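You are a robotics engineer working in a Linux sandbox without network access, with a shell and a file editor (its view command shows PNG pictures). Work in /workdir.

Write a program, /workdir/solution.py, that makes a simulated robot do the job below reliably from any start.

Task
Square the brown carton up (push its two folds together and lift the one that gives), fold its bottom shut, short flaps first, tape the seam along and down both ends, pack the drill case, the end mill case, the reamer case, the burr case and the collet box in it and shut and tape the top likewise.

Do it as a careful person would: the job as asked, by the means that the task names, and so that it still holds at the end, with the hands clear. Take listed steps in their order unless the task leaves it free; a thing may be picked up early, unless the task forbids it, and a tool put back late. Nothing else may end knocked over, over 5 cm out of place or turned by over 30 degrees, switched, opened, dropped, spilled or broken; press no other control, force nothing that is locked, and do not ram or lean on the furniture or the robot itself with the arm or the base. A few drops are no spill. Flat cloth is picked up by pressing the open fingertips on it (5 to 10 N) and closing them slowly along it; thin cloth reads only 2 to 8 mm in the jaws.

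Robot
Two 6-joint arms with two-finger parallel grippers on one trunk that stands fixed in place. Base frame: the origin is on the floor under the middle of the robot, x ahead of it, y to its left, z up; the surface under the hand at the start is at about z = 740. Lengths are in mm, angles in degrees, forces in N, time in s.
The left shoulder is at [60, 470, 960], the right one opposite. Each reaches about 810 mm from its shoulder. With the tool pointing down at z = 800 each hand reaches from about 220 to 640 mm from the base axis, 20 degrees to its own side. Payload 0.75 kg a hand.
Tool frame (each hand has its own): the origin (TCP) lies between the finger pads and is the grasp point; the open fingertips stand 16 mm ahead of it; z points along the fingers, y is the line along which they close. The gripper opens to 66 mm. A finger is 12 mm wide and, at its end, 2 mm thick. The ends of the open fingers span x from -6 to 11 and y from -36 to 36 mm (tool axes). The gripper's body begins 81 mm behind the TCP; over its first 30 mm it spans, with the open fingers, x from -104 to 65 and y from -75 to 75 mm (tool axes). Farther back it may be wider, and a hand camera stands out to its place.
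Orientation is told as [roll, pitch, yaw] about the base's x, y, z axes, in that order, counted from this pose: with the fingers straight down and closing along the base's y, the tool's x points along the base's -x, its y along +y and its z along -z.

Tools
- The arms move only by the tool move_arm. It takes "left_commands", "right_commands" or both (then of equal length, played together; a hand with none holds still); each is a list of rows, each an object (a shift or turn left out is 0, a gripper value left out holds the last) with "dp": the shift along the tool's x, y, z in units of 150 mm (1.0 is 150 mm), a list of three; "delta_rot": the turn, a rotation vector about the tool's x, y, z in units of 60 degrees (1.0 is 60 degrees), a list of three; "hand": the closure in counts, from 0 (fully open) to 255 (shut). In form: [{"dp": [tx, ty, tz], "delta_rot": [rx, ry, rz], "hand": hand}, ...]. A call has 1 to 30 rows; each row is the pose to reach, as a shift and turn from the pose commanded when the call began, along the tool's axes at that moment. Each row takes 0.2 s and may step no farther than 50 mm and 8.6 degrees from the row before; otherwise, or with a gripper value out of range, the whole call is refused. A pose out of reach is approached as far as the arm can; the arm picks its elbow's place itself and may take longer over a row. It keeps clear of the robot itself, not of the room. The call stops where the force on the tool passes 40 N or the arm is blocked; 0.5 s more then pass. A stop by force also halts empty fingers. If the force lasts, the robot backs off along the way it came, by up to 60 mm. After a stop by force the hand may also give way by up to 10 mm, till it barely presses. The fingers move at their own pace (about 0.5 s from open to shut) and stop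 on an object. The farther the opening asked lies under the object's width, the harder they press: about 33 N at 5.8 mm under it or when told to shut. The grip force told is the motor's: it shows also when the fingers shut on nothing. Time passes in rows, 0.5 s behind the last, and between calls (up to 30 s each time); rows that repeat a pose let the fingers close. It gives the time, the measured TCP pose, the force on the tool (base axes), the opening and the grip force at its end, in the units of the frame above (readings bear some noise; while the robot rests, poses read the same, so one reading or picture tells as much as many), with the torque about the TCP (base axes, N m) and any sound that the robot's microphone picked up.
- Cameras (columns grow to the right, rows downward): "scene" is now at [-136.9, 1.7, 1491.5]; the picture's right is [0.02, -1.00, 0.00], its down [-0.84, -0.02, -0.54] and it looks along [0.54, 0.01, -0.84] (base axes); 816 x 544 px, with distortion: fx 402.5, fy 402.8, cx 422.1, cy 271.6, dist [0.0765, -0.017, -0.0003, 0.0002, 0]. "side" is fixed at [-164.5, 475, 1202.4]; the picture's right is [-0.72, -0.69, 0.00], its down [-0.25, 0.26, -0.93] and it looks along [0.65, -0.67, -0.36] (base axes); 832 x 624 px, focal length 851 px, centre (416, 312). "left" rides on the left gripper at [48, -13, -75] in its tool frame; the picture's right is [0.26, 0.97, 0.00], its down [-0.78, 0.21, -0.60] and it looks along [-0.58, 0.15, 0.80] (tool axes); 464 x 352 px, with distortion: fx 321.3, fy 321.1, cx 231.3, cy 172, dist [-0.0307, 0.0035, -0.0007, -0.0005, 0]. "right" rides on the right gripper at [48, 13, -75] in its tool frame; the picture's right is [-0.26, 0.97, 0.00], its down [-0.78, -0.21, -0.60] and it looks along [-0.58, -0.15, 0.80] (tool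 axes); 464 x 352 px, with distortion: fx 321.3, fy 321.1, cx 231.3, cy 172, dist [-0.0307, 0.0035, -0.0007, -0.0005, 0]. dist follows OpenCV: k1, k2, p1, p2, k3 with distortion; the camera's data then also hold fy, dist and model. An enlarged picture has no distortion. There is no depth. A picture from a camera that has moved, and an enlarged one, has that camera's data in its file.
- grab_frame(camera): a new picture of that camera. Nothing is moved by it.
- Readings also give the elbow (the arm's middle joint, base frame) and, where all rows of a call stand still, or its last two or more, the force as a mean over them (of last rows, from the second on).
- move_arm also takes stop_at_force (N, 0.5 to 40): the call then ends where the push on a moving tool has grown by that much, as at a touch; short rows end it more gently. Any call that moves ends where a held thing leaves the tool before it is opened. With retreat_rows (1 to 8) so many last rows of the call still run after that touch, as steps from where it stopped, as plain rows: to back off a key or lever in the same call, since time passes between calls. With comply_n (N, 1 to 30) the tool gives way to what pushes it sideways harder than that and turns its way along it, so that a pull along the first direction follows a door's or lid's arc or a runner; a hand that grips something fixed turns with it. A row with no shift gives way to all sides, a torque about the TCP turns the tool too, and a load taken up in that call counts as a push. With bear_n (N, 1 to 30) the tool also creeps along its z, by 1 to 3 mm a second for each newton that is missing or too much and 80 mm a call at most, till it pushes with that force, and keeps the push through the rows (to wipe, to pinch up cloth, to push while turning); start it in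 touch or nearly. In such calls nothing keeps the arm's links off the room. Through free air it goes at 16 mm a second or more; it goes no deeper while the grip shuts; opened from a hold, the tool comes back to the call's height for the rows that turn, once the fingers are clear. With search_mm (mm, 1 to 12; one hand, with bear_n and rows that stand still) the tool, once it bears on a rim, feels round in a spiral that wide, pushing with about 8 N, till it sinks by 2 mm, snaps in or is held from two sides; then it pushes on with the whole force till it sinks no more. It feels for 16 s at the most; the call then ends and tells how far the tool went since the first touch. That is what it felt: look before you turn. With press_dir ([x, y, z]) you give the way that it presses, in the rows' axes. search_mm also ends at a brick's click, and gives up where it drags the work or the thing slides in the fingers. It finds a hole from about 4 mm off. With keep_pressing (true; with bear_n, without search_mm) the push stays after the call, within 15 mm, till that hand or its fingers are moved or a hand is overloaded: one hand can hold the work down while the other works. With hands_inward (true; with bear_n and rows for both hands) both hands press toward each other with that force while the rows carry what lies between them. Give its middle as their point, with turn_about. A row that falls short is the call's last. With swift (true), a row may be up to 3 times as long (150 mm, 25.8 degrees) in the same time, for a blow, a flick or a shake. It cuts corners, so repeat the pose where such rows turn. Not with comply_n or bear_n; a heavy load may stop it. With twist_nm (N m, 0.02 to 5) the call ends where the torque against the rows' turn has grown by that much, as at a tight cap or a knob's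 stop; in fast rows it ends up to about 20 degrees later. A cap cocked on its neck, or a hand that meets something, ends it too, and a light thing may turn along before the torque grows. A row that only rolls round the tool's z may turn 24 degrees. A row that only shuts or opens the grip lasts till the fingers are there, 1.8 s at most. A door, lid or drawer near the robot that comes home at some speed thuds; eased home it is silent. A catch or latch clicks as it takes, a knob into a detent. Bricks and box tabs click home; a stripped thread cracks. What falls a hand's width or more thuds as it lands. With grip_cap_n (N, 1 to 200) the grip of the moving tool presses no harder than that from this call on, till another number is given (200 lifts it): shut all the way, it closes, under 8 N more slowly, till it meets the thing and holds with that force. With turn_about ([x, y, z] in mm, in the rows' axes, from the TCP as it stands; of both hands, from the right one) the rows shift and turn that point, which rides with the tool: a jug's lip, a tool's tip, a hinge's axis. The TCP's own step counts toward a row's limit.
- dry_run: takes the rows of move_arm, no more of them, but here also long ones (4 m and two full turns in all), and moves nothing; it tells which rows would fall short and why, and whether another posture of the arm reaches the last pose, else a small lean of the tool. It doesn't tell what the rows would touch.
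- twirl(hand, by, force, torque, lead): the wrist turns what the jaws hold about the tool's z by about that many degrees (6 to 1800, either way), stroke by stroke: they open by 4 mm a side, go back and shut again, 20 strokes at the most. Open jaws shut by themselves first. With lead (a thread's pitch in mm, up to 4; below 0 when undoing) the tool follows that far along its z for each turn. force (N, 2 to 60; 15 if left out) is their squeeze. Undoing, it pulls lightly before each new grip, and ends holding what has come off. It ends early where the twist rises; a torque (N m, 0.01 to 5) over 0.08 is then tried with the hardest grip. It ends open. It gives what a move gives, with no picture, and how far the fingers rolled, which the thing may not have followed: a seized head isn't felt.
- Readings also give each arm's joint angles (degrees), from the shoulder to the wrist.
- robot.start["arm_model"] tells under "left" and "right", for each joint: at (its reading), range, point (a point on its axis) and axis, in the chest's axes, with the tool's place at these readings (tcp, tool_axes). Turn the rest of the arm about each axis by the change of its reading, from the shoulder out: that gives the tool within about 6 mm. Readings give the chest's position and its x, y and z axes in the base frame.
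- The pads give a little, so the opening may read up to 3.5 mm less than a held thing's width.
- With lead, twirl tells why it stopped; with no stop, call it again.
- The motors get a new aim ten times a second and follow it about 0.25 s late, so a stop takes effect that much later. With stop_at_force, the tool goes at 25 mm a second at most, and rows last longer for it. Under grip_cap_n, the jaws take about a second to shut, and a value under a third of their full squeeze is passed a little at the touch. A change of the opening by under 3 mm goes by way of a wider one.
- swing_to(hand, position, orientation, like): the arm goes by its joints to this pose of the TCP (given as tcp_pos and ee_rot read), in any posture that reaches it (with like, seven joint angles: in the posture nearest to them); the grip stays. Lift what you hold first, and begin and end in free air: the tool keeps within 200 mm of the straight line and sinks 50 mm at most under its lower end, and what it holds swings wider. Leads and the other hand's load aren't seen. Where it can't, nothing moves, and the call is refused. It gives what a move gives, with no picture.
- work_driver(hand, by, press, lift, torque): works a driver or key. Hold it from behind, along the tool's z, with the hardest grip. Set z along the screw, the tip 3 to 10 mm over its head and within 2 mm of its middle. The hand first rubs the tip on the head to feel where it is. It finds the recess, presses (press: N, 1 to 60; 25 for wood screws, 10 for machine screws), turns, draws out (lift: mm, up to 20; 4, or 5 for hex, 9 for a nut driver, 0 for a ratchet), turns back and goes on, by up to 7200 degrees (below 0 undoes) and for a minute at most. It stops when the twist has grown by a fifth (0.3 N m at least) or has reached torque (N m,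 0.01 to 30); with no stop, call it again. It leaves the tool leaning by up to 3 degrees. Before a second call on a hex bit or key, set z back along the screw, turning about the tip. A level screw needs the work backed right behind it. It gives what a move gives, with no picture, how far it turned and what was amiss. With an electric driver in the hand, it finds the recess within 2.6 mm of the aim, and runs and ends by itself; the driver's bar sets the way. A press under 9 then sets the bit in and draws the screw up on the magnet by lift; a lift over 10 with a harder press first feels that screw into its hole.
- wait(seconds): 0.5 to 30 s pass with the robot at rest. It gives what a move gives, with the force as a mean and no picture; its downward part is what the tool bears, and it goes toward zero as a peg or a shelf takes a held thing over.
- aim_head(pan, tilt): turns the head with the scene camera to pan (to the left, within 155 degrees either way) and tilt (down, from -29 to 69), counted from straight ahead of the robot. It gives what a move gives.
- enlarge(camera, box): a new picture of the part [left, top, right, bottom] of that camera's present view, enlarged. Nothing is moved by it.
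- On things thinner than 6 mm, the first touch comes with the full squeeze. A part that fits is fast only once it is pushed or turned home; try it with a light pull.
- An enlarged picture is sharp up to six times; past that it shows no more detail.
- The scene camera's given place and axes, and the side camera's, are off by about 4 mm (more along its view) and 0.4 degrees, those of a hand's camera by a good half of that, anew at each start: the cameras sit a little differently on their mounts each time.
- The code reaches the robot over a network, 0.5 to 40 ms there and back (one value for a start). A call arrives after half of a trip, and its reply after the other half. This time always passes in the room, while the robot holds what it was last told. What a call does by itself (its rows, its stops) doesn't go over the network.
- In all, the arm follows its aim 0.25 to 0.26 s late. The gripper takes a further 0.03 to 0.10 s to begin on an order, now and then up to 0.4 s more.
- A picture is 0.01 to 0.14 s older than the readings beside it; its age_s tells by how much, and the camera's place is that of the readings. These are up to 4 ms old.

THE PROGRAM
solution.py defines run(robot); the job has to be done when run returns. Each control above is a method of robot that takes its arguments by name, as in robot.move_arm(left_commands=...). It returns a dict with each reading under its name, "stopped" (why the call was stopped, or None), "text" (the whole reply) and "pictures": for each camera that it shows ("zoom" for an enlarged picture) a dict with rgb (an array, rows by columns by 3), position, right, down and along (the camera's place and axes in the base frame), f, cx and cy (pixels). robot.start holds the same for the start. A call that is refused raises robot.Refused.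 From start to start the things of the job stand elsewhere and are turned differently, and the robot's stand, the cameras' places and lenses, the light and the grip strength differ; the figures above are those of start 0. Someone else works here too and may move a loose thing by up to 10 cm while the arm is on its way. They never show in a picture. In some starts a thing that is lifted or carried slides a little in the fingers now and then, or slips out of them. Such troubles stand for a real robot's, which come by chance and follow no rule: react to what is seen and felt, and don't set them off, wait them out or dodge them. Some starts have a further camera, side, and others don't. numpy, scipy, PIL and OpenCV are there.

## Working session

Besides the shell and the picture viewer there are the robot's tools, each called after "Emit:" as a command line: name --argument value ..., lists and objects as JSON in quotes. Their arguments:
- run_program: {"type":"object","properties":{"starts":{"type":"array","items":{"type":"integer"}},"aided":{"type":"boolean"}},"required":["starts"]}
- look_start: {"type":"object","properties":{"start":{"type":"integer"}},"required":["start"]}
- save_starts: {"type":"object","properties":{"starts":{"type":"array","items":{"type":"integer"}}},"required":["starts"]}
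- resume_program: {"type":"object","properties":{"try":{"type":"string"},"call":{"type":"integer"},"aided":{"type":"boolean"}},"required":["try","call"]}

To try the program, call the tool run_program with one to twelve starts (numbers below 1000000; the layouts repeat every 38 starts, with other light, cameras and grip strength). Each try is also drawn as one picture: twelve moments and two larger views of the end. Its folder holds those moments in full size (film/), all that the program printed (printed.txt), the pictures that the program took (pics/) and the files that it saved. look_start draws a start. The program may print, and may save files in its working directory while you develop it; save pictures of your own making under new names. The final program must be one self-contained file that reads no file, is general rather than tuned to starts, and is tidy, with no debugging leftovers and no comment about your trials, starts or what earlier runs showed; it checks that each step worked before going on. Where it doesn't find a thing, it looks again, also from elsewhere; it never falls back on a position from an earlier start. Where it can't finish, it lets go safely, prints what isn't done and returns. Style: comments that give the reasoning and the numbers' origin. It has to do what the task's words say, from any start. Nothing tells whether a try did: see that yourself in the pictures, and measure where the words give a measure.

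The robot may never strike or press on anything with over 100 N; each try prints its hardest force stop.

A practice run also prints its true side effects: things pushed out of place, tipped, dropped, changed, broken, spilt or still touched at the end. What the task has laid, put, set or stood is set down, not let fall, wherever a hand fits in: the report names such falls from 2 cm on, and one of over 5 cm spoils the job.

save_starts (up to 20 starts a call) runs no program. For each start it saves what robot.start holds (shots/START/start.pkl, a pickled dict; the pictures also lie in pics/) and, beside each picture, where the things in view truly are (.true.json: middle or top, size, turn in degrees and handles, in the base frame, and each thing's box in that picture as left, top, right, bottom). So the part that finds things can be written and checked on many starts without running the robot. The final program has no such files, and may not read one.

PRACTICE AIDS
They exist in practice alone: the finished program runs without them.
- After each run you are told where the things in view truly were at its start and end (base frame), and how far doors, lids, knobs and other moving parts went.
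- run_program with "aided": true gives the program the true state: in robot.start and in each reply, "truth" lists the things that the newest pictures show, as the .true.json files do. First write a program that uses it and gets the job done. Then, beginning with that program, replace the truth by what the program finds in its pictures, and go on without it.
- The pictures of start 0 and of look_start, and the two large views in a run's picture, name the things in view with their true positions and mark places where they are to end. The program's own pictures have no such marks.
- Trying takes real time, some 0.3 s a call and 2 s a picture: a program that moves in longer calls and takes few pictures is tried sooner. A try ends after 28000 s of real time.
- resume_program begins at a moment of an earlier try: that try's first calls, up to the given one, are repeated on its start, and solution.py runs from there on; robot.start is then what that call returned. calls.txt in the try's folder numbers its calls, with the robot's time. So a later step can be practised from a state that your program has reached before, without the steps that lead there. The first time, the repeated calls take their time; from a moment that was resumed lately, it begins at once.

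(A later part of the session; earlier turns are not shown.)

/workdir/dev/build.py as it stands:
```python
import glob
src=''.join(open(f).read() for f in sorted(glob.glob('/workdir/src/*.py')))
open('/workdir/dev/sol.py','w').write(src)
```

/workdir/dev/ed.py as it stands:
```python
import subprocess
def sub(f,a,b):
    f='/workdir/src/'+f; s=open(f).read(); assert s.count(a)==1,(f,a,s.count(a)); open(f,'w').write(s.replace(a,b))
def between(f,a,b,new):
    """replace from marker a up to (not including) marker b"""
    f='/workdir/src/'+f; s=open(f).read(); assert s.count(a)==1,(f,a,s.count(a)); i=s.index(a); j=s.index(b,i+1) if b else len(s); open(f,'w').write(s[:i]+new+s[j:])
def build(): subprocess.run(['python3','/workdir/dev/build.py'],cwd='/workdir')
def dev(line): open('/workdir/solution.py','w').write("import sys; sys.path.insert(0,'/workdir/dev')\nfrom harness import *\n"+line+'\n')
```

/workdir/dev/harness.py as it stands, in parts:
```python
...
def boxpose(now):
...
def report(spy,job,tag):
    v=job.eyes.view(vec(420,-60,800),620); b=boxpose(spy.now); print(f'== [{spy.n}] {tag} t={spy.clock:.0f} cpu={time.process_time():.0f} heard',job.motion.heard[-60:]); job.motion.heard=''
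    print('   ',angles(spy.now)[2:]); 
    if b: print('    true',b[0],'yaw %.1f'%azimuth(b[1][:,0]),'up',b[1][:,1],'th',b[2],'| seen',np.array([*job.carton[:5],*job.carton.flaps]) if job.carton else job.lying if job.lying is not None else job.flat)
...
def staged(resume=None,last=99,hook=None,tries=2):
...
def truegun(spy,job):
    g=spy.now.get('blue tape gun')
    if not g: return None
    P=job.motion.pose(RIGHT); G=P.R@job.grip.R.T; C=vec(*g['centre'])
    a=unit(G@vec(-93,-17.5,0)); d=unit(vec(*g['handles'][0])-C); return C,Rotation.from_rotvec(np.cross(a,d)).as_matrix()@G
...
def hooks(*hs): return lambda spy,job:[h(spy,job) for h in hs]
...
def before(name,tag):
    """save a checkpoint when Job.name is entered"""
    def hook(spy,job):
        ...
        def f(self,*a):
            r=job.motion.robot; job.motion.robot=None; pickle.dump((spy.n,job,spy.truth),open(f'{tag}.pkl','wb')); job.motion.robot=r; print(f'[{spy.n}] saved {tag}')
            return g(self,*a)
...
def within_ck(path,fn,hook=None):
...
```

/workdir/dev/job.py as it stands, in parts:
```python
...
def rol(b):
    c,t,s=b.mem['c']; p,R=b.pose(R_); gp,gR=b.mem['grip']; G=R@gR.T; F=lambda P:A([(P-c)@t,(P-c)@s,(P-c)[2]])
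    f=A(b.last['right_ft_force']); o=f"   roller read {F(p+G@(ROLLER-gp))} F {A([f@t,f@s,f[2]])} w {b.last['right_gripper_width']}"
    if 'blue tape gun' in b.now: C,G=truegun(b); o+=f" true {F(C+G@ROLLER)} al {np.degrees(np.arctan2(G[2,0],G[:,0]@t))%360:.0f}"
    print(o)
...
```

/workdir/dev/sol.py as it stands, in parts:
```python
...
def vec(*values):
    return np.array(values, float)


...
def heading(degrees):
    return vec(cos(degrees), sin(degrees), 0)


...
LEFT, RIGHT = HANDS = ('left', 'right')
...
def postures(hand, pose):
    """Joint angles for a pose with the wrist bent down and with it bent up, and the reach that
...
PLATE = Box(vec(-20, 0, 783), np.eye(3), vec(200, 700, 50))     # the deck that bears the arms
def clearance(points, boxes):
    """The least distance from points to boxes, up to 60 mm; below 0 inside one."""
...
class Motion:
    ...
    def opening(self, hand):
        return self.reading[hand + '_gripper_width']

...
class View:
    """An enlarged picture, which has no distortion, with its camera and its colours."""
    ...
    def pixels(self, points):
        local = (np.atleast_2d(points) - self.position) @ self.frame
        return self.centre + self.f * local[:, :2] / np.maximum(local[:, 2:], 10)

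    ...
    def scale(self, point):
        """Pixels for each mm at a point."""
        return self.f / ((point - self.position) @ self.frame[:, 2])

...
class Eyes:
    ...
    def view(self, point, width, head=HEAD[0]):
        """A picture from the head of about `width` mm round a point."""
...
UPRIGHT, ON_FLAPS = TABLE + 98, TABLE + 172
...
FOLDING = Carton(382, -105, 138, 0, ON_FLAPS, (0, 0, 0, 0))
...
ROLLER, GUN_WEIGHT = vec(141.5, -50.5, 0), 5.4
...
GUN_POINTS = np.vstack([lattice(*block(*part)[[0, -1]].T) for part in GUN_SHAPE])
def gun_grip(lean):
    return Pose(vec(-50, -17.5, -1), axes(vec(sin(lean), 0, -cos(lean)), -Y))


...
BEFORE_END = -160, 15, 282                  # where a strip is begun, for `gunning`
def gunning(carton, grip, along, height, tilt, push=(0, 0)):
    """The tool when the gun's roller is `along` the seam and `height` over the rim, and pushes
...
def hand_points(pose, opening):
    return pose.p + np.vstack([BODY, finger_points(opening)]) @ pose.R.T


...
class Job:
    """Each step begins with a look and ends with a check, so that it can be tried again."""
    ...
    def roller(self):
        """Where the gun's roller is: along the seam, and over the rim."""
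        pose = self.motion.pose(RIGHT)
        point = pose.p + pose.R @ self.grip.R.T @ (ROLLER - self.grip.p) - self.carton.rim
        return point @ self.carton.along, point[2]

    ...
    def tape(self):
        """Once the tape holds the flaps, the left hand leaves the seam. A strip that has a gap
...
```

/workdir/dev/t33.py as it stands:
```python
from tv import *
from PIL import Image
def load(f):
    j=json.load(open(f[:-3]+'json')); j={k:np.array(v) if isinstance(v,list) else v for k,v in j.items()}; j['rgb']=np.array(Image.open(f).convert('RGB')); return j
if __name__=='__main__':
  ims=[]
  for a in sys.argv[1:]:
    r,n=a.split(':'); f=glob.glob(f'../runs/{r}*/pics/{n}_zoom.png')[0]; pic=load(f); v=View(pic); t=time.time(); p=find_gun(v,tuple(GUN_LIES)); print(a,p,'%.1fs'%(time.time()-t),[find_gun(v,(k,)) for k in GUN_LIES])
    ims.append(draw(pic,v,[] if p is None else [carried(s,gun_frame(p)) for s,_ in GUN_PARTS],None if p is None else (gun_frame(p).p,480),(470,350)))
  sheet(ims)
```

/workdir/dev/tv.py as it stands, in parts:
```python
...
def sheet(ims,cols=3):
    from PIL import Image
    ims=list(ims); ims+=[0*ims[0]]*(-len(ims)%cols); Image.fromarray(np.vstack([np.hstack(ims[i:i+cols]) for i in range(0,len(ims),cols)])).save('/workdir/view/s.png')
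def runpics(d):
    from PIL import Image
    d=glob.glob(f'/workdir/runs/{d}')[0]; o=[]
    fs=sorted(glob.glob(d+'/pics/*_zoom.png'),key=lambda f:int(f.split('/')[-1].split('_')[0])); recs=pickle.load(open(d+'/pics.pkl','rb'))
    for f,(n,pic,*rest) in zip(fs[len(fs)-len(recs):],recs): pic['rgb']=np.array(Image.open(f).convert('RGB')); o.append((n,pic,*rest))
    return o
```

View /workdir/view/s.png

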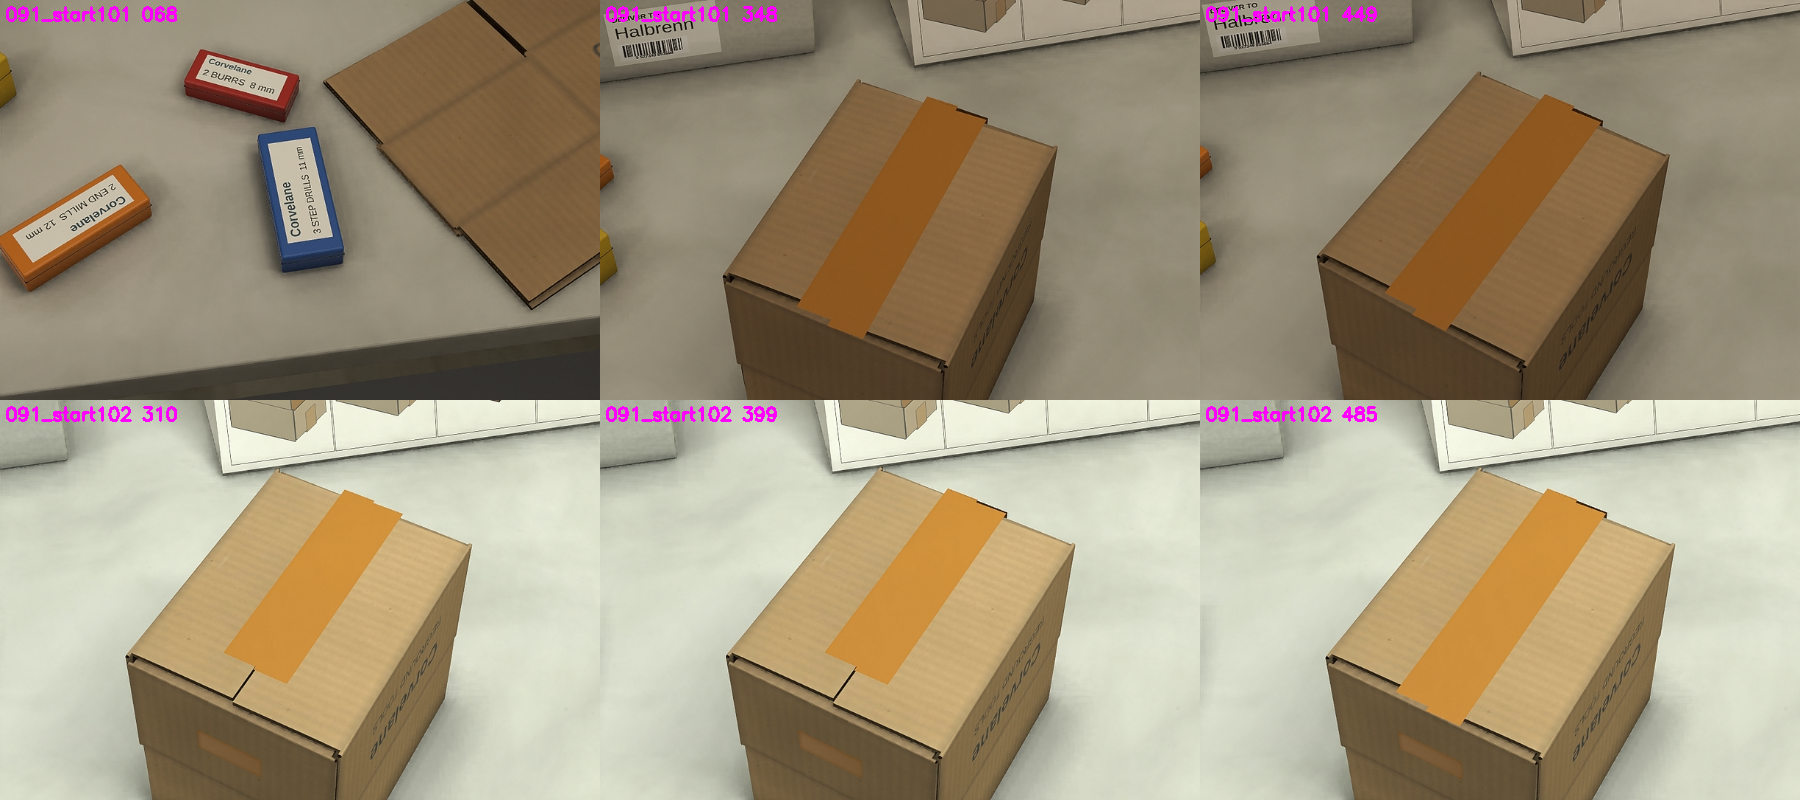

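```bash
cd /workdir/dev; python3 - <<'EOF'
from ed import *
dev("run=staged(None,4,hooks(before('tape','tape'),gunlog),0)")
EOF
```

```text
(no output)
```

Emit:
run_program --starts '[101,102]' --aided true

```text
start 101: the program ran to its end; ended at 606 s after 265 calls; force stops 0; side effects: pk carton back bottom is still touched; pk carton front bottom is still touched; picture: runs/092_start101/film.png
truly, at the start (base frame, mm): brown carton middle [410.0, -272.0, 742.0], turned -63.0 degrees; drill case middle [365.0, -93.0, 751.0], turned 2.0 degrees; brown carton inside top [373.0, -291.0, 818.0], turned -63.0 degrees; end mill case middle [362.0, 71.0, 752.0], turned 120.0 degrees; reamer case middle [638.0, -217.0, 753.0], turned 80.0 degrees; burr case middle [477.0, -64.0, 750.0], turned -117.0 degrees; collet box middle [502.0, 147.0, 764.0], turned 133.0 degrees; brown carton back bottom flap middle [401.0, -444.0, 751.0], turned to 0.0 degrees (shut 90.0, open 0.0); brown carton right bottom flap middle [415.0, -465.0, 744.0], turned to -0.0 degrees (shut 90.0, open 0.0); brown carton back wall middle [478.0, -406.0, 751.0], turned to 178.0 degrees (shut 90.0, open 0.0); brown carton right wall middle [489.0, -428.0, 744.0], turned to 2.0 degrees (shut 90.0, open 0.0); brown carton front bottom flap middle [333.0, -310.0, 742.0], turned to 0.0 degrees (shut 90.0, open 0.0); brown carton left bottom flap middle [325.0, -286.0, 748.0], turned to 0.0 degrees (shut 90.0, open 0.0); brown carton back top flap middle [555.0, -367.0, 751.0], turned to 0.0 degrees (shut 90.0, open 0.0); brown carton left wall middle [399.0, -249.0, 748.0], turned to 2.0 degrees (shut 90.0, open 0.0); brown carton right top flap middle [563.0, -391.0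, 744.0], turned to -0.0 degrees (shut 90.0, open 0.0)
truly, at the end (base frame, mm): brown carton middle [335.0, -168.0, 864.0], turned -33.0 degrees; drill case middle [327.0, 190.0, 751.0], turned -178.0 degrees; brown carton inside top [376.0, -104.0, 906.0], turned -33.0 degrees; end mill case middle [579.0, 166.0, 752.0], turned -43.0 degrees; reamer case middle [368.0, -593.0, 753.0], turned -89.0 degrees; burr case middle [593.0, -564.0, 750.0], turned 92.0 degrees; collet box middle [499.0, 144.0, 764.0], turned 130.0 degrees; brown carton left bottom flap middle [323.0, -70.0, 906.0], turned to 93.3 degrees (shut 90.0, open 0.0); brown carton back bottom flap middle [399.0, -72.0, 913.0], turned to 88.1 degrees (shut 90.0, open 0.0); brown carton front bottom flap middle [355.0, -136.0, 914.0], turned to 87.8 degrees (shut 90.0, open 0.0); brown carton left wall middle [291.0, -49.0, 864.0], turned to 89.1 degrees (shut 90.0, open 0.0); brown carton right bottom flap middle [431.0, -138.0, 906.0], turned to 93.3 degrees (shut 90.0, open 0.0); brown carton back wall middle [419.0, -40.0, 864.0], turned to 90.9 degrees (shut 90.0, open 0.0); blue tape gun middle [471.0, -727.0, 769.0], turned 5.0 degrees; brown carton right wall middle [463.0, -159.0, 864.0], turned to 89.1 degrees (shut 90.0, open 0.0); brown carton left top flap middle [291.0, -49.0, 782.0], turned to 0.0 degrees (shut 90.0, open 0.0)
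truly, parts that move: brown carton back bottom flap turns from 90 (shut) to 0 (open) degrees: 0 at the start, -0.6 to 90.5 on the way, 88.1 at the end; brown carton right bottom flap turns from 90 (shut) to 0 (open) degrees: -0 at the start, -0 to 162.3 on the way, 93.3 at the end; brown carton back wall turns from 90 (shut) to 0 (open) degrees: 178 at the start, 81.3 to 178 on the way, 90.9 at the end; brown carton right wall turns from 90 (shut) to 0 (open) degrees: 2 at the start, 2 to 98.7 on the way, 89.1 at the end; brown carton front bottom flap turns from 90 (shut) to 0 (open) degrees: 0 at the start, -0.1 to 90.5 on the way, 87.8 at the end; brown carton left bottom flap turns from 90 (shut) to 0 (open) degrees: 0 at the start, 0 to 160.3 on the way, 93.3 at the end; brown carton back top flap turns from 90 (shut) to 0 (open) degrees: 0 at the start, -1 to 0.8 on the way, -0.5 at the end; brown carton left wall turns from 90 (shut) to 0 (open) degrees: 2 at the start, 2 to 98.7 on the way, 89.1 at the end

start 102: the program ran to its end; ended at 567 s after 279 calls; force stops 0; side effects: none; picture: runs/092_start102/film.png
truly, at the start (base frame, mm): brown carton middle [468.0, -145.0, 742.0], turned -90.0 degrees; drill case middle [639.0, 294.0, 751.0], turned -131.0 degrees; brown carton inside top [426.0, -145.0, 818.0], turned -90.0 degrees; end mill case middle [322.0, 185.0, 752.0], turned 55.0 degrees; reamer case middle [502.0, 189.0, 753.0], turned 175.0 degrees; burr case middle [587.0, 71.0, 750.0], turned 131.0 degrees; collet box middle [451.0, 97.0, 764.0], turned -91.0 degrees; brown carton left bottom flap middle [386.0, -119.0, 748.0], turned to 0.0 degrees (shut 90.0, open 0.0); brown carton front bottom flap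 middle [382.0, -145.0, 742.0], turned to 0.0 degrees (shut 90.0, open 0.0); brown carton left wall middle [468.0, -120.0, 748.0], turned to 2.0 degrees (shut 90.0, open 0.0); brown carton back bottom flap middle [381.0, -294.0, 751.0], turned to 0.0 degrees (shut 90.0, open 0.0); brown carton right bottom flap middle [384.0, -320.0, 744.0], turned to -0.0 degrees (shut 90.0, open 0.0); brown carton back wall middle [467.0, -295.0, 751.0], turned to 178.0 degrees (shut 90.0, open 0.0); brown carton left top flap middle [551.0, -120.0, 748.0], turned to 0.0 degrees (shut 90.0, open 0.0); brown carton right wall middle [467.0, -320.0, 744.0], turned to 2.0 degrees (shut 90.0, open 0.0); brown carton front top flap middle [554.0, -146.0, 742.0], turned to 0.0 degrees (shut 90.0, open 0.0)
truly, at the end (base frame, mm): brown carton middle [341.0, -159.0, 864.0], turned -36.0 degrees; drill case middle [639.0, 294.0, 751.0], turned -131.0 degrees; brown carton inside top [386.0, -97.0, 906.0], turned -36.0 degrees; end mill case middle [322.0, 185.0, 752.0], turned 55.0 degrees; reamer case middle [502.0, 189.0, 753.0], turned 175.0 degrees; burr case middle [484.0, 294.0, 750.0], turned -91.0 degrees; collet box middle [561.0, 339.0, 764.0], turned 89.0 degrees; brown carton back bottom flap middle [412.0, -68.0, 912.0], turned to 90.4 degrees (shut 90.0, open 0.0); brown carton left bottom flap middle [336.0, -61.0, 906.0], turned to 92.9 degrees (shut 90.0, open 0.0); brown carton back wall middle [435.0, -37.0, 864.0], turned to 91.4 degrees (shut 90.0, open 0.0); brown carton left wall middle [306.0, -38.0, 864.0], turned to 88.6 degrees (shut 90.0, open 0.0)
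truly, parts that move: brown carton left bottom flap turns from 90 (shut) to 0 (open) degrees: 0 at the start, 0 to 161.2 on the way, 92.9 at the end; brown carton front bottom flap turns from 90 (shut) to 0 (open) degrees: 0 at the start, -0.2 to 90.5 on the way, 90.2 at the end; brown carton left wall turns from 90 (shut) to 0 (open) degrees: 2 at the start, 2 to 99 on the way, 88.6 at the end; brown carton back bottom flap turns from 90 (shut) to 0 (open) degrees: 0 at the start, -0.8 to 90.5 on the way, 90.4 at the end; brown carton right bottom flap turns from 90 (shut) to 0 (open) degrees: -0 at the start, -0 to 162.3 on the way, 92.9 at the end; brown carton back wall turns from 90 (shut) to 0 (open) degrees: 178 at the start, 81 to 178 on the way, 91.4 at the end; brown carton left top flap turns from 90 (shut) to 0 (open) degrees: 0 at the start, 0 to 0 on the way, 0 at the end; brown carton right wall turns from 90 (shut) to 0 (open) degrees: 2 at the start, 2 to 99 on the way, 88.6 at the end
```

```bash
cd /workdir/dev; for s in 101 102; do sed -n '/saved tape/,$p' ../runs/092_start$s/log.txt | cut -c1-170 | head -44; done
```

```text
[262] saved tape
  [263] NOTE  stopped in row 1 (right hand): the held thing left the tool; the commanded pose is now the measured 
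  at seal:2259 > f:169 > tape:2218 > carry_gun:2134 > glide:436
Trying to fold and tape its bottom: stopped in row 1 (right hand): the held thing left the tool; the commanded pose is now the measured one.
== [264] TROUBLE t=606 cpu=100 heard 
    [335.0, -168.0, 864.0] -33.0 90 bbf=88.2 bw=90.9 fbf=87.9 lbf=93.3 ltf=0 lw=89.1 rbf=93.3 rw=89.1
    true [ 377.  -104.   863.9] yaw -32.5 up [-0.  0. -1.] th 89.1 | seen [ 378.3 -105.8  147.3   -0.3  912.    90.    90.    90.    90. ]
== [265] FAILED t=606 cpu=100 heard 
    [335.0, -168.0, 864.0] -33.0 90 bbf=88.1 bw=90.9 fbf=87.8 lbf=93.3 ltf=0 lw=89.1 rbf=93.3 rw=89.1
    true [ 377.  -104.   863.9] yaw -32.5 up [-0.  0. -1.] th 89.1 | seen [ 378.3 -105.8  147.3   -0.3  912.    90.    90.    90.    90. ]
[199] saved tape
[203] [-160.   15.  282.] read [-163.7   23.9] true [-170.4  -23.    14.1] w 21.8 box [-2.8  2.3 -0.1]
  [204] grip [-58.9 -17.5   2.4] 57
[206] [-145.  -55.  282.] read [-151.   -46.9] true [-159.6    4.3  -50.1] w 21.8 box [-2.9  2.2 -0.1]
[209] [-116.  -30.  282.] read [-95.9 -35.4] true [-116.6    2.7  -42.6] w 22.4 box [-2.8  2.3 -0.1]
[211] [-116.  -16.  282.] read [-95.  -14.3] true [-119.1    0.   -22.9] w 22.4 box [-2.7  2.4 -0.1]
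[213] [-116.  -12.  282.] read [-95.  -12.1] true [-117.2    1.5  -19.2] w 22.4 box [-2.7  2.4 -0.1]
[215] [-116.   -8.  282.] read [-94.8  -8.7] true [-118.3    0.9  -16.9] w 22.4 box [-2.5  2.2 -0.1]
[217] [-116.   -4.  282.] read [-94.8  -1.1] true [-117.5   -1.    -8.4] w 22.5 box [-2.5  2.1 -0.1]
[219] [-116.    0.  282.] read [-95.4   4. ] true [-118.3    0.1   -3.9] w 22.5 box [-2.4  2.  -0.1]
[221] [-116.    4.  282.] read [-94.6   9.4] true [-118.2   -0.2    0.1] w 22.5 box [-2.4  2.  -0.1]
[223] [-116.    8.  282.] read [-88.   15.6] true [-111.    -2.7    7.2] w 22.5 box [-2.4  2.  -0.1]
[225] [-80.  16. 279.] read [-66.4  15.3] true [-71.5   2.7  13.6] w 21.9 box [-2.6  1.7 -0.1]
[227] [-20.  16. 276.] read [-5.8 13.6] true [-8.6  3.1 14.1] w 21.9 box [-2.6  1.7 -0.1]
[233] [ 65.   13.6 208. ] read [75.5  1.8] true [62.6  4.7 14.1] w 22.2 box [-2.5  1.7 -0.2]
[235] [ 69.    9.8 208. ] read [77.1  1.6] true [65.5  2.9 12. ] w 22.2 box [-2.5  1.7 -0.2]
[237] [ 73.    9.8 208. ] read [82.1  1.4] true [70.6  5.3 12.1] w 22.2 box [-2.5  1.7 -0.2]
[239] [ 77.    9.8 208. ] read [86.1  1.3] true [73.8  3.3 14.1] w 22.2 box [-2.5  1.7 -0.2]
[241] [ 81.    9.8 208. ] read [88.8  1.2] true [77.7  2.9 12. ] w 22.2 box [-2.5  1.7 -0.2]
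[243] [ 85.    9.8 208. ] read [94.   1.8] true [82.   4.6 12.1] w 22.2 box [-2.5  1.7 -0.2]
[245] [ 89.    9.8 208. ] read [97.9  1.1] true [87.1  3.5 12. ] w 22.3 box [-2.3  1.8 -0.2]
[247] [ 93.    9.8 208. ] read [103.8   1.4] true [89.9  3.1 14.4] w 22.3 box [-2.3  1.8 -0.2]
[249] [ 97.    9.8 208. ] read [107.6   0.9] true [95.3  1.6 12.2] w 22.3 box [-2.3  1.8 -0.2]
[251] [101.    9.8 208. ] read [116.2  -0.7] true [115.    7.1  -0.8] w 22.3 box [-2.5  1.7 -0.2]
[253] [105.    9.8 208. ] read [122.5 -10.3] true [118.8   7.7  -9.9] w 22.1 box [-2.4  1.8 -0.2]
[255] [105.   -2.2 208. ] read [110.8 -20.1] true [113.6   7.8 -29. ] w 22.3 box [-2.5  1.7 -0.2]
[257] [105.  -50.2 208. ] read [107.5 -60.6] true [113.4   5.3 -73.1] w 22.2 box [-2.5  1.7 -0.2]
[259] [152.5 -55.6 250. ] read [145.8 -63.1] true [158.    0.6 -64.9] w 22.2 box [-2.5  1.7 -0.2]
[261] [150.  60. 255.] read [142.6  58.7] true [153.9  -2.   58.7] w 22.2 box [-2.5  1.7 -0.2]
  [261] strip whole True
  [262] NOTE heard: snap None
[263] [-130.   40.  280.] read [-134.1   37.7] true [-133.5    2.8   37.1] w 22.2 box [-2.5  1.7 -0.2]
  at seal:2264 > check_tape:2242
Trying to fold and tape its bottom: the tape does not run along the seam and down its left end.
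== [278] TROUBLE t=560 cpu=91 heard eard: rip, rip, ripheard: ripheard: ripheard: ripheard: snap
    [341.0, -159.0, 864.0] -36.0 90 bbf=90.4 bw=91.4 lbf=92.9 lw=88.6
    true [388.2 -98.2 863.9] yaw -36.2 up [ 0. -0. -1.] th 88.6 | seen [388.  -93.2 143.5  -2.4 912.   90.   90.   90.   90. ]
== [279] FAILED t=560 cpu=91 heard 
    [341.0, -159.0, 864.0] -36.0 90 bbf=90.4 bw=91.4 lbf=92.9 lw=88.6
    true [388.2 -98.2 863.9] yaw -36.2 up [ 0. -0. -1.] th 88.6 | seen [388.  -93.2 143.5  -2.4 912.   90.   90.   90.   90. ]
```

```bash
cd /workdir/dev; python3 - <<'EOF'
from t33 import *
P=runpics('092_start102'); ims=[]
for n,pic,now,q in P:
    if n in (227,233,245,249,251,253,255,257,259,261,277):
        v=View(pic); c=v.pixels(vec(388,-98,912)+85*heading(143.5))[0]; s=v.scale(vec(388,-98,912))*110
        M=np.float32([[200/s,0,200-200/s*c[0]],[0,200/s,200-200/s*c[1]]]); im=cv2.warpAffine(pic['rgb'],M,(400,400),flags=cv2.INTER_CUBIC); cv2.putText(im,str(n),(5,20),0,.6,(255,0,255),2); ims.append(im)
sheet(ims,4)
EOF
```

```text
(no output)
```

View /workdir/view/s.png

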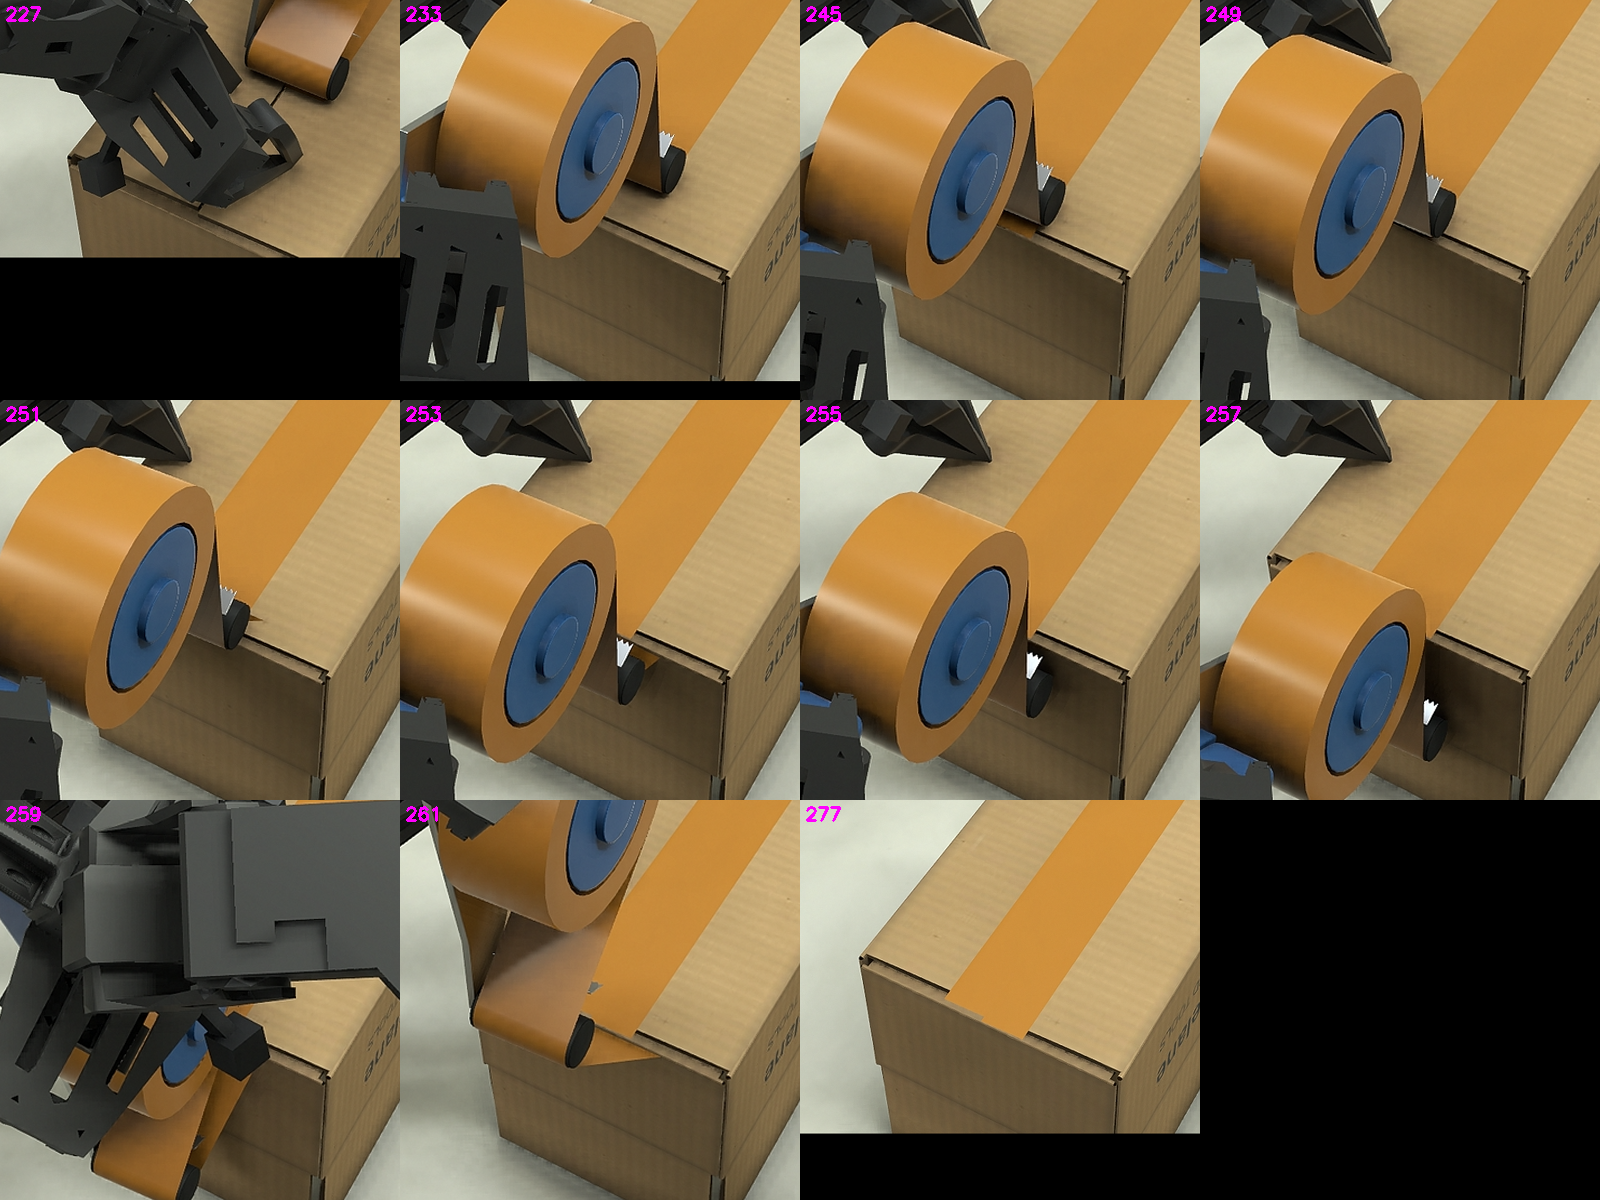

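```bash
cd /workdir/dev; cat > t37.py <<'EOF'
from tv import *
for yaw in (132,138,146):
  for H in (ON_FLAPS,UPRIGHT):
    c=FOLDING._replace(height=H,yaw=yaw); g=gun_grip(54); q=postures(RIGHT,gunning(c,g,*BEFORE_END))[0][0]
    print(yaw,H,'start',q.round())
    for tilt in (208,200,190,180):
        o=[]
        for al,z in ((65,14),(115,14),(115,-60)):
            P=gunning(c,g,al,z,tilt); qq,sp=postures(RIGHT,P); G=P.p+(GUN_POINTS-g.p)@g.R@P.R.T
            o.append('%s sp%d low%d plate%d'%(qq[0].round(),sp,min(G[:,2].min(),hand_points(P,22)[:,2].min())-740,clearance(np.vstack([G,hand_points(P,22)]),[PLATE])))
        print('  ',tilt,' | '.join(o[1:]))
EOF
python3 t37.py; ls ../runs/092_start102/*.pkl
```

```text
132 912.0 start [ 12.  13.  72.  28.  69. -30.]
   208 [ 94.  64.  11. -71. 107.   8.] sp-9 low170 plate60 | [ 94.  63.  27. -67. 102.  22.] sp5 low96 plate60
   200 [ 95.  68.  11. -76. 108.   6.] sp-18 low170 plate60 | [ 95.  75.  11. -74. 106.  12.] sp-9 low96 plate56
   190 [ 96.  73.  11. -83. 109.   3.] sp-27 low172 plate60 | [ 96.  80.  11. -81. 108.  10.] sp-24 low98 plate18
   180 [ 97.  79.  11. -90. 109.   0.] sp-33 low144 plate51 | [ 97.  85.  11. -88. 109.   7.] sp-38 low70 plate-23
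132 838.0 start [ 12.  13.  86.  31.  57. -38.]
   208 [ 94.  63.  27. -67. 102.  22.] sp5 low96 plate60 | [ 94.  66.  34. -66.  97.  32.] sp11 low22 plate12
   200 [ 95.  75.  11. -74. 106.  12.] sp-9 low96 plate56 | [ 95.  82.  11. -73. 104.  19.] sp-8 low22 plate-14
   190 [ 96.  80.  11. -81. 108.  10.] sp-24 low98 plate18 | [ 96.  87.  11. -79. 106.  17.] sp-30 low24 plate-49
   180 [ 97.  85.  11. -88. 109.   7.] sp-38 low70 plate-23 | [ 97.  92.  11. -86. 108.  14.] sp-50 low-4 plate-50
138 912.0 start [ 13.  19.  63.  30.  74. -33.]
   208 [ 96.  46.  45. -67.  98.  22.] sp26 low170 plate60 | [ 96.  49.  54. -66.  93.  33.] sp42 low96 plate60
   200 [ 98.  53.  40. -73. 101.  18.] sp18 low170 plate60 | [ 98.  57.  47. -71.  98.  29.] sp28 low96 plate49
   190 [ 99.  62.  33. -80. 104.  13.] sp10 low172 plate60 | [ 99.  68.  36. -78. 102.  22.] sp13 low98 plate18
   180 [100.  71.  26. -88. 106.   8.] sp5 low144 plate51 | [100.  84.  16. -87. 106.  10.] sp0 low70 plate-23
138 838.0 start [ 13.  19.  77.  33.  62. -41.]
   208 [ 96.  49.  54. -66.  93.  33.] sp42 low96 plate60 | [ 96.  54.  58. -66.  89.  41.] sp48 low22 plate2
   200 [ 98.  57.  47. -71.  98.  29.] sp28 low96 plate49 | [ 98.  64.  47. -71.  95.  36.] sp29 low22 plate-14
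   190 [ 99.  68.  36. -78. 102.  22.] sp13 low98 plate18 | [ 99.  78.  29. -78. 102.  26.] sp7 low24 plate-49
   180 [100.  84.  16. -87. 106.  10.] sp0 low70 plate-23 | [100.  93.  11. -86. 105.  14.] sp-13 low-4 plate-50
146 912.0 start [ 14.  30.  45.  31.  83. -36.]
   208 [100.  32.  69. -67.  89.  30.] sp75 low170 plate60 | [100.  37.  76. -68.  85.  40.] sp92 low96 plate54
   200 [102.  38.  67. -72.  93.  29.] sp70 low170 plate60 | [102.  44.  71. -72.  90.  39.] sp81 low96 plate42
   190 [103.  46.  65. -79.  97.  28.] sp64 low172 plate60 | [103.  53.  66. -78.  95.  36.] sp67 low98 plate18
   180 [104.  53.  63. -85. 101.  27.] sp59 low144 plate51 | [104.  62.  60. -84. 100.  33.] sp54 low70 plate-23
146 838.0 start [ 14.  28.  64.  33.  70. -44.]
   208 [100.  37.  76. -68.  85.  40.] sp92 low96 plate54 | [100.  44.  78. -69.  82.  49.] sp100 low22 plate-4
   200 [102.  44.  71. -72.  90.  39.] sp81 low96 plate42 | [102.  52.  72. -72.  87.  47.] sp82 low22 plate-17
   190 [103.  53.  66. -78.  95.  36.] sp67 low98 plate18 | [103.  62.  63. -77.  94.  43.] sp60 low24 plate-49
   180 [104.  62.  60. -84. 100.  33.] sp54 low70 plate-23 | [104.  73.  53. -83. 100.  37.] sp39 low-4 plate-50
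../runs/092_start102/ck0.pkl
../runs/092_start102/ck1.pkl
../runs/092_start102/ck2.pkl
../runs/092_start102/ck3.pkl
../runs/092_start102/pics.pkl
../runs/092_start102/tape.pkl
```

```bash
cd /workdir/dev; cat > x4.py <<'EOF'
from harness import *
def gl(spy,job):
    roll=Job.roll
    def f(self,*way,**k):
        h=self.motion.heard; self.motion.heard=''; roll(self,*way,**k); hd=self.motion.heard; self.motion.heard=h+hd
        c=self.carton; self.eyes.view(c.rim+way[-1][0]*c.along+40*Z,380); t=truegun(spy,job); F=lambda v:vec(v@c.along,v@c.across,v[2]); b=boxpose(spy.now)
        w=way[-1]; tl=t and (np.degrees(np.arctan2(t[1][2,0],t[1][:,0]@c.along))%360,np.degrees(np.arcsin(t[1][:,0]@c.across)))
        print(f'[{spy.n}]',np.array([*w[:3],*(w[3] if len(w)>3 else ())],float),'read',np.array(self.roller()),'true',t and F(t[0]+t[1]@ROLLER-c.rim),t and np.array(tl),'F',F(np.array(self.motion.reading['right_ft_force'])).round(),'w',self.motion.opening(RIGHT),b and F(b[0]-c.rim+48*Z)[:1],hd.replace('heard:',''))
    Job.roll=f
    job_spy.append(spy)
job_spy=[]
def mark(job,tag):
    spy=job.motion.robot; job.motion.robot=None; pickle.dump((spy.n,job,spy.truth),open(f'{tag}.pkl','wb')); job.motion.robot=spy; print(f'[{spy.n}] saved {tag}')
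class Stop(Exception): pass
def upto(job):
    roll=Job.roll
    def f(self,*way,**k):
        roll(self,*way,**k)
        if way[-1][2]==208: raise Stop
    Job.roll=f
    try: job.tape()
    except Stop: pass
    Job.roll=roll; mark(job,'far')
def drop_edge(self,push=(3,-8),pitch=4):
    level=self.roller()[1]+8
    for along in range(69,140,pitch):
        self.roll((along,level,208,push))
        if self.roller()[1]<level-13: break
    return along,level
def finish(self):
    along,height=self.roller()
    self.roll((along+10,height,222),(along+45,height+5,250)); self.roll((150,60,255),step=20); self.roll((0,70,275),(-130,40,280),step=20)
    self.eyes.view(self.carton.rim,400)
def e1(self):
    upto(self); along,level=drop_edge(self)
    for down,push in ((4,1),(8,-1),(12,-3.5),(16,-3.5),(20,-5),(24,-6.5),(28,-8),(32,-8),(24,-8),(16,-8),(8,-8),(20,-8),(40,-8),(60,-8)): self.roll((along,level-down,208,(push,-6)),step=3)
    finish(self)
EOF
python3 - <<'EOF'
from ed import *
dev("from x4 import *\nrun=within_ck('092_start102/tape.pkl',e1,gl)")
EOF
cat > crop.py <<'EOF'
"""crop.py RUN n1 n2 ...: pictures round the far edge (negative: from the end)"""
from t33 import *
P=runpics(sys.argv[1]+'*'); ims=[]; want=[int(a) for a in sys.argv[2:]]
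for i,(n,pic,now,q) in enumerate(P):
    if n in want or i-len(P) in want:
        from harness import boxpose
        b=boxpose(now); mid=(b[0]+48*Z) if b else vec(385,-100,912)
        v=View(pic); c=v.pixels(mid+85*heading(140))[0]; s=v.scale(mid)*100
        M=np.float32([[160/s,0,160-160/s*c[0]],[0,160/s,160-160/s*c[1]]]); im=cv2.warpAffine(pic['rgb'],M,(320,320),flags=cv2.INTER_CUBIC); cv2.putText(im,str(n),(5,20),0,.6,(255,0,255),2); ims.append(im)
sheet(ims,min(4,len(ims)))
EOF
```

```text
(no output)
```

Emit:
resume_program --try "092_start102" --call 199 --aided true

```text
start 102: the program ran to its end; ended at 546 s after 90 calls; force stops 0; side effects: pk carton back bottom is still touched; pk gun is still touched; picture: runs/093_start102/film.png
truly, at the start (base frame, mm): brown carton middle [468.0, -145.0, 742.0], turned -90.0 degrees; drill case middle [639.0, 294.0, 751.0], turned -131.0 degrees; brown carton inside top [426.0, -145.0, 818.0], turned -90.0 degrees; end mill case middle [322.0, 185.0, 752.0], turned 55.0 degrees; reamer case middle [502.0, 189.0, 753.0], turned 175.0 degrees; burr case middle [587.0, 71.0, 750.0], turned 131.0 degrees; collet box middle [451.0, 97.0, 764.0], turned -91.0 degrees; brown carton left bottom flap middle [386.0, -119.0, 748.0], turned to 0.0 degrees (shut 90.0, open 0.0); brown carton front bottom flap middle [382.0, -145.0, 742.0], turned to 0.0 degrees (shut 90.0, open 0.0); brown carton left wall middle [468.0, -120.0, 748.0], turned to 2.0 degrees (shut 90.0, open 0.0); brown carton back bottom flap middle [381.0, -294.0, 751.0], turned to 0.0 degrees (shut 90.0, open 0.0); brown carton right bottom flap middle [384.0, -320.0, 744.0], turned to -0.0 degrees (shut 90.0,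 open 0.0); brown carton back wall middle [467.0, -295.0, 751.0], turned to 178.0 degrees (shut 90.0, open 0.0); brown carton left top flap middle [551.0, -120.0, 748.0], turned to 0.0 degrees (shut 90.0, open 0.0); brown carton right wall middle [467.0, -320.0, 744.0], turned to 2.0 degrees (shut 90.0, open 0.0); brown carton front top flap middle [554.0, -146.0, 742.0], turned to 0.0 degrees (shut 90.0, open 0.0)
truly, at the end (base frame, mm): brown carton middle [343.0, -165.0, 864.0], turned -35.0 degrees; drill case middle [639.0, 294.0, 751.0], turned -131.0 degrees; brown carton inside top [387.0, -102.0, 906.0], turned -35.0 degrees; end mill case middle [322.0, 185.0, 752.0], turned 55.0 degrees; reamer case middle [502.0, 189.0, 753.0], turned 175.0 degrees; burr case middle [482.0, 298.0, 750.0], turned -92.0 degrees; collet box middle [561.0, 340.0, 764.0], turned 89.0 degrees; brown carton back bottom flap middle [411.0, -72.0, 912.0], turned to 90.5 degrees (shut 90.0, open 0.0); brown carton back wall middle [433.0, -41.0, 864.0], turned to 90.8 degrees (shut 90.0, open 0.0); blue tape gun middle [555.0, -227.0, 1075.0], turned 147.0 degrees; brown carton left bottom flap middle [336.0, -66.0, 906.0], turned to 93.1 degrees (shut 90.0, open 0.0); brown carton right bottom flap middle [440.0, -139.0, 905.0], turned to 94.5 degrees (shut 90.0, open 0.0); brown carton front bottom flap middle [365.0, -134.0, 912.0], turned to 90.3 degrees (shut 90.0, open 0.0); brown carton left wall middle [305.0, -44.0, 864.0], turned to 89.2 degrees (shut 90.0, open 0.0); brown carton right wall middle [471.0, -162.0, 864.0], turned to 89.2 degrees (shut 90.0, open 0.0); brown carton back top flap middle [433.0, -42.0, 778.0], turned to 2.0 degrees (shut 90.0, open 0.0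)
truly, parts that move: brown carton left bottom flap turns from 90 (shut) to 0 (open) degrees: 0 at the start, 0 to 162 on the way, 93.1 at the end; brown carton front bottom flap turns from 90 (shut) to 0 (open) degrees: 0 at the start, -0.1 to 90.5 on the way, 90.3 at the end; brown carton left wall turns from 90 (shut) to 0 (open) degrees: 2 at the start, 2 to 99.3 on the way, 89.2 at the end; brown carton back bottom flap turns from 90 (shut) to 0 (open) degrees: 0 at the start, 0 to 90.6 on the way, 90.5 at the end; brown carton right bottom flap turns from 90 (shut) to 0 (open) degrees: -0 at the start, -0 to 161.6 on the way, 94.5 at the end; brown carton back wall turns from 90 (shut) to 0 (open) degrees: 178 at the start, 80.7 to 178 on the way, 90.8 at the end; brown carton left top flap turns from 90 (shut) to 0 (open) degrees: 0 at the start, 0 to 0 on the way, 0 at the end; brown carton right wall turns from 90 (shut) to 0 (open) degrees: 2 at the start, 2 to 99.3 on the way, 89.2 at the end
```

```bash
cd /workdir/dev; cut -c1-170 ../runs/093_start102/log.txt | sed -n '3,60p' | sed -E 's/ +/ /g' | awk 'NR<3||NR>8'; python3 crop.py 093 -2
```

```text
[206] [-145. -55. 282.] read [-151.4 -46.2] true [-158.2 2.3 -48.6] [281.5 -0.2] F [ 1. 0. -2.] w 21.7 [-2.9] 
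[209] [-116. -30. 282. 7. 2.] read [-95.8 -33.4] true [-117.2 3.7 -41.6] [280. 1.2] F [-3. 2. -7.] w 22.5 [-2.9] 
[223] [-116. 8. 282. 6. 2.] read [-90.2 14.2] true [-114.9 -1.6 5.1] [279. 0.4] F [ 4. 9. -6.] w 22.4 [-2.8] 
[225] [-80. 18.3 279. 3. -7. ] read [-66. 15.8] true [-70.4 5.6 13.8] [281.8 1.5] F [-5. -8. 8.] w 22.0 [-2.7] rip, rip
[227] [-20. 18.3 276. 3. -8. ] read [-6.4 15.1] true [-10.8 4.8 13.7] [278.6 0.7] F [-4. -7. 10.] w 22.0 [-2.7] rip, rip
[233] [ 65. 15.1 208. 3. -8. ] read [75. 1.2] true [60.9 4.6 13.4] [204.5 -0.1] F [-7. 6. -3.] w 22.5 [-2.7] rip, rip rip, rip
[233] saved far
[235] [ 69. 9.2 208. 3. -8. ] read [74.5 1.1] true [62.3 5.4 12.2] [204. 0.2] F [-6. 7. 0.] w 22.5 [-2.6] 
[237] [ 73. 9.2 208. 3. -8. ] read [80.3 0.4] true [68.1 4.5 11.4] [204.5 -0.2] F [-6. 6. 0.] w 22.5 [-2.6] rip
[239] [ 77. 9.2 208. 3. -8. ] read [83.8 1.1] true [70.9 5.5 12.2] [204. 0.2] F [-7. 7. 1.] w 22.5 [-2.6] 
[241] [ 81. 9.2 208. 3. -8. ] read [87.4 0.4] true [73.5 4.4 12.5] [203.9 -0.2] F [-6. 7. 0.] w 22.5 [-2.6] 
[243] [ 85. 9.2 208. 3. -8. ] read [92.6 0.6] true [78.5 4.2 12.5] [203.9 -0.2] F [-7. 6. 0.] w 22.5 [-2.6] 
[245] [ 89. 9.2 208. 3. -8. ] read [96.7 0.7] true [82.1 4.2 13.4] [203.9 -0.2] F [-7. 7. 0.] w 22.5 [-2.6] rip
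[247] [ 93. 9.2 208. 3. -8. ] read [101.4 0.6] true [87.8 2.2 13.3] [204. -0.7] F [-7. 6. -0.] w 22.5 [-2.6] 
[249] [ 97. 9.2 208. 3. -8. ] read [105.1 0.7] true [92.4 3.8 13.1] [204.1 -0.3] F [-7. 6. -2.] w 22.5 [-2.6] 
[251] [101. 9.2 208. 3. -8. ] read [112.1 0.1] true [99.4 3.6 12.3] [204. -0.6] F [-6. 6. 0.] w 22.5 [-2.6] 
[253] [105. 9.2 208. 3. -8. ] read [122. -12.6] true [119.7 9.1 -15.2] [211.7 1. ] F [-8. 7. -5.] w 21.8 [-2.6] 
[255] [105. 5.2 208. 1. -6. ] read [116.4 -13.7] true [114.1 8.4 -17.3] [211.1 0.9] F [ 4. -2. -1.] w 21.8 [-2.6] 
[257] [105. 1.2 208. -1. -6. ] read [114.8 -14.3] true [113.8 7.8 -20.2] [211.7 0.8] F [ 4. -1. -2.] w 21.9 [-2.6] 
[259] [105. -2.8 208. -3.5 -6. ] read [109.2 -17.8] true [113.6 7.1 -29.4] [213.6 0.7] F [ 5. -1. -1.] w 22.6 [-2.6] 
[261] [105. -6.8 208. -3.5 -6. ] read [107.8 -19.1] true [113.3 5.4 -32.4] [213.6 0.7] F [-1. 5. -4.] w 22.6 [-2.7] 
[263] [105. -10.8 208. -5. -6. ] read [105.8 -25.2] true [112.6 4.1 -40.1] [214.7 0.7] F [-0. 5. -3.] w 23.0 [-2.7] rip
[265] [105. -14.8 208. -6.5 -6. ] read [105.5 -25. ] true [112.6 4.1 -41.1] [214.7 0.7] F [ 4. 3. -2.] w 23.0 [-2.7] 
[267] [105. -18.8 208. -8. -6. ] read [105.5 -29.7] true [114.2 3.9 -47.3] [215.5 0.9] F [ 8. -1. -2.] w 23.0 [-2.7] 
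[269] [105. -22.8 208. -8. -6. ] read [105. -33.6] true [113.6 4.5 -50.3] [215.5 0.8] F [ 8. -1. -0.] w 23.0 [-2.8] 
[271] [105. -14.8 208. -8. -6. ] read [104.8 -28.9] true [112.2 3. -43.4] [214.9 0.8] F [ 4. 2. -8.] w 23.0 [-2.9] 
[273] [105. -6.8 208. -8. -6. ] read [104.7 -24.5] true [111.9 4. -39.2] [214.8 1.3] F [ 4. 2. -8.] w 23.1 [-3.] 
[275] [105. 1.2 208. -8. -6. ] read [105.1 -17.7] true [112.8 2.5 -33.4] [214.9 0.9] F [ 6. 0. -8.] w 23.1 [-3.1] rip
[277] [105. -10.8 208. -8. -6. ] read [104.3 -23.5] true [112.8 4.9 -39.2] [214.8 1.3] F [11. -3. -2.] w 23.1 [-3.3] rip
[279] [105. -30.8 208. -8. -6. ] read [105. -39.3] true [113.1 4.1 -55.4] [214.9 0.9] F [ 7. 0. -0.] w 23.1 [-3.3] 
[281] [105. -50.8 208. -8. -6. ] read [104.6 -59.2] true [113.6 4.2 -76.3] [215.5 0.8] F [ 8. -2. -1.] w 23.1 [-3.3] 
[283] [149.6 -54.2 250. ] read [140. -61.6] true [155.7 0.6 -65.7] [254.9 0.6] F [ 6. -9. -3.] w 22.8 [-3.3] 
 [284] NOTE heard: snap None
[285] [150. 60. 255.] read [141.3 56.3] true [154.5 0.2 54.9] [260. 0.2] F [-3. 9. -9.] w 22.8 [-3.3] snap
[287] [-130. 40. 280.] read [-132.9 37.6] true [-129.6 5.5 36.9] [283.3 0.4] F [ 7. 9. -10.] w 22.1 [-3.3] 
== [289] END t=546 cpu=12 heard eard: ripheard: ripheard: ripheard: ripheard: ripheard: snap
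 [343.0, -165.0, 864.0] -35.0 90 bbf=90.5 btf=2 bw=90.8 fbf=90.3 lbf=93.1 lw=89.2 rbf=94.5 rw=89.2
 true [ 388. -103. 863.8] yaw -35.3 up [-0. -0. -1.] th 89.2 | seen [386.7 -99.2 144.1 -0.5 912. 90. 90. 90. 90. ]
```

View /workdir/view/s.png

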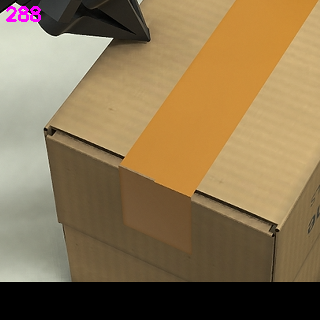

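```bash
cd /workdir/dev; cat >> x4.py <<'EOF'
def e2(self,up=4,P=-6.5):
    level=self.roller()[1]
    for along in range(69,140,4):
        self.roll((along,level+4,208,(3,-8)))
        if self.roller()[1]<level-6: break
    self.roll((along+8,level+up,208),step=3)
    self.roll((along,level+up,208,(P/2,0)),step=3)
    self.roll((along,level+up,208,(P,0)),step=3)
    along=self.roller()[0]
    for down in (10,20,30,40,48): self.roll((along,level-down,208,(P,-2.5)),step=3)
    finish(self)
EOF
python3 - <<'EOF'
from ed import *
dev("from x4 import *\nrun=within_ck('093_start102/far.pkl',e2,gl)")
EOF
```

```text
(no output)
```

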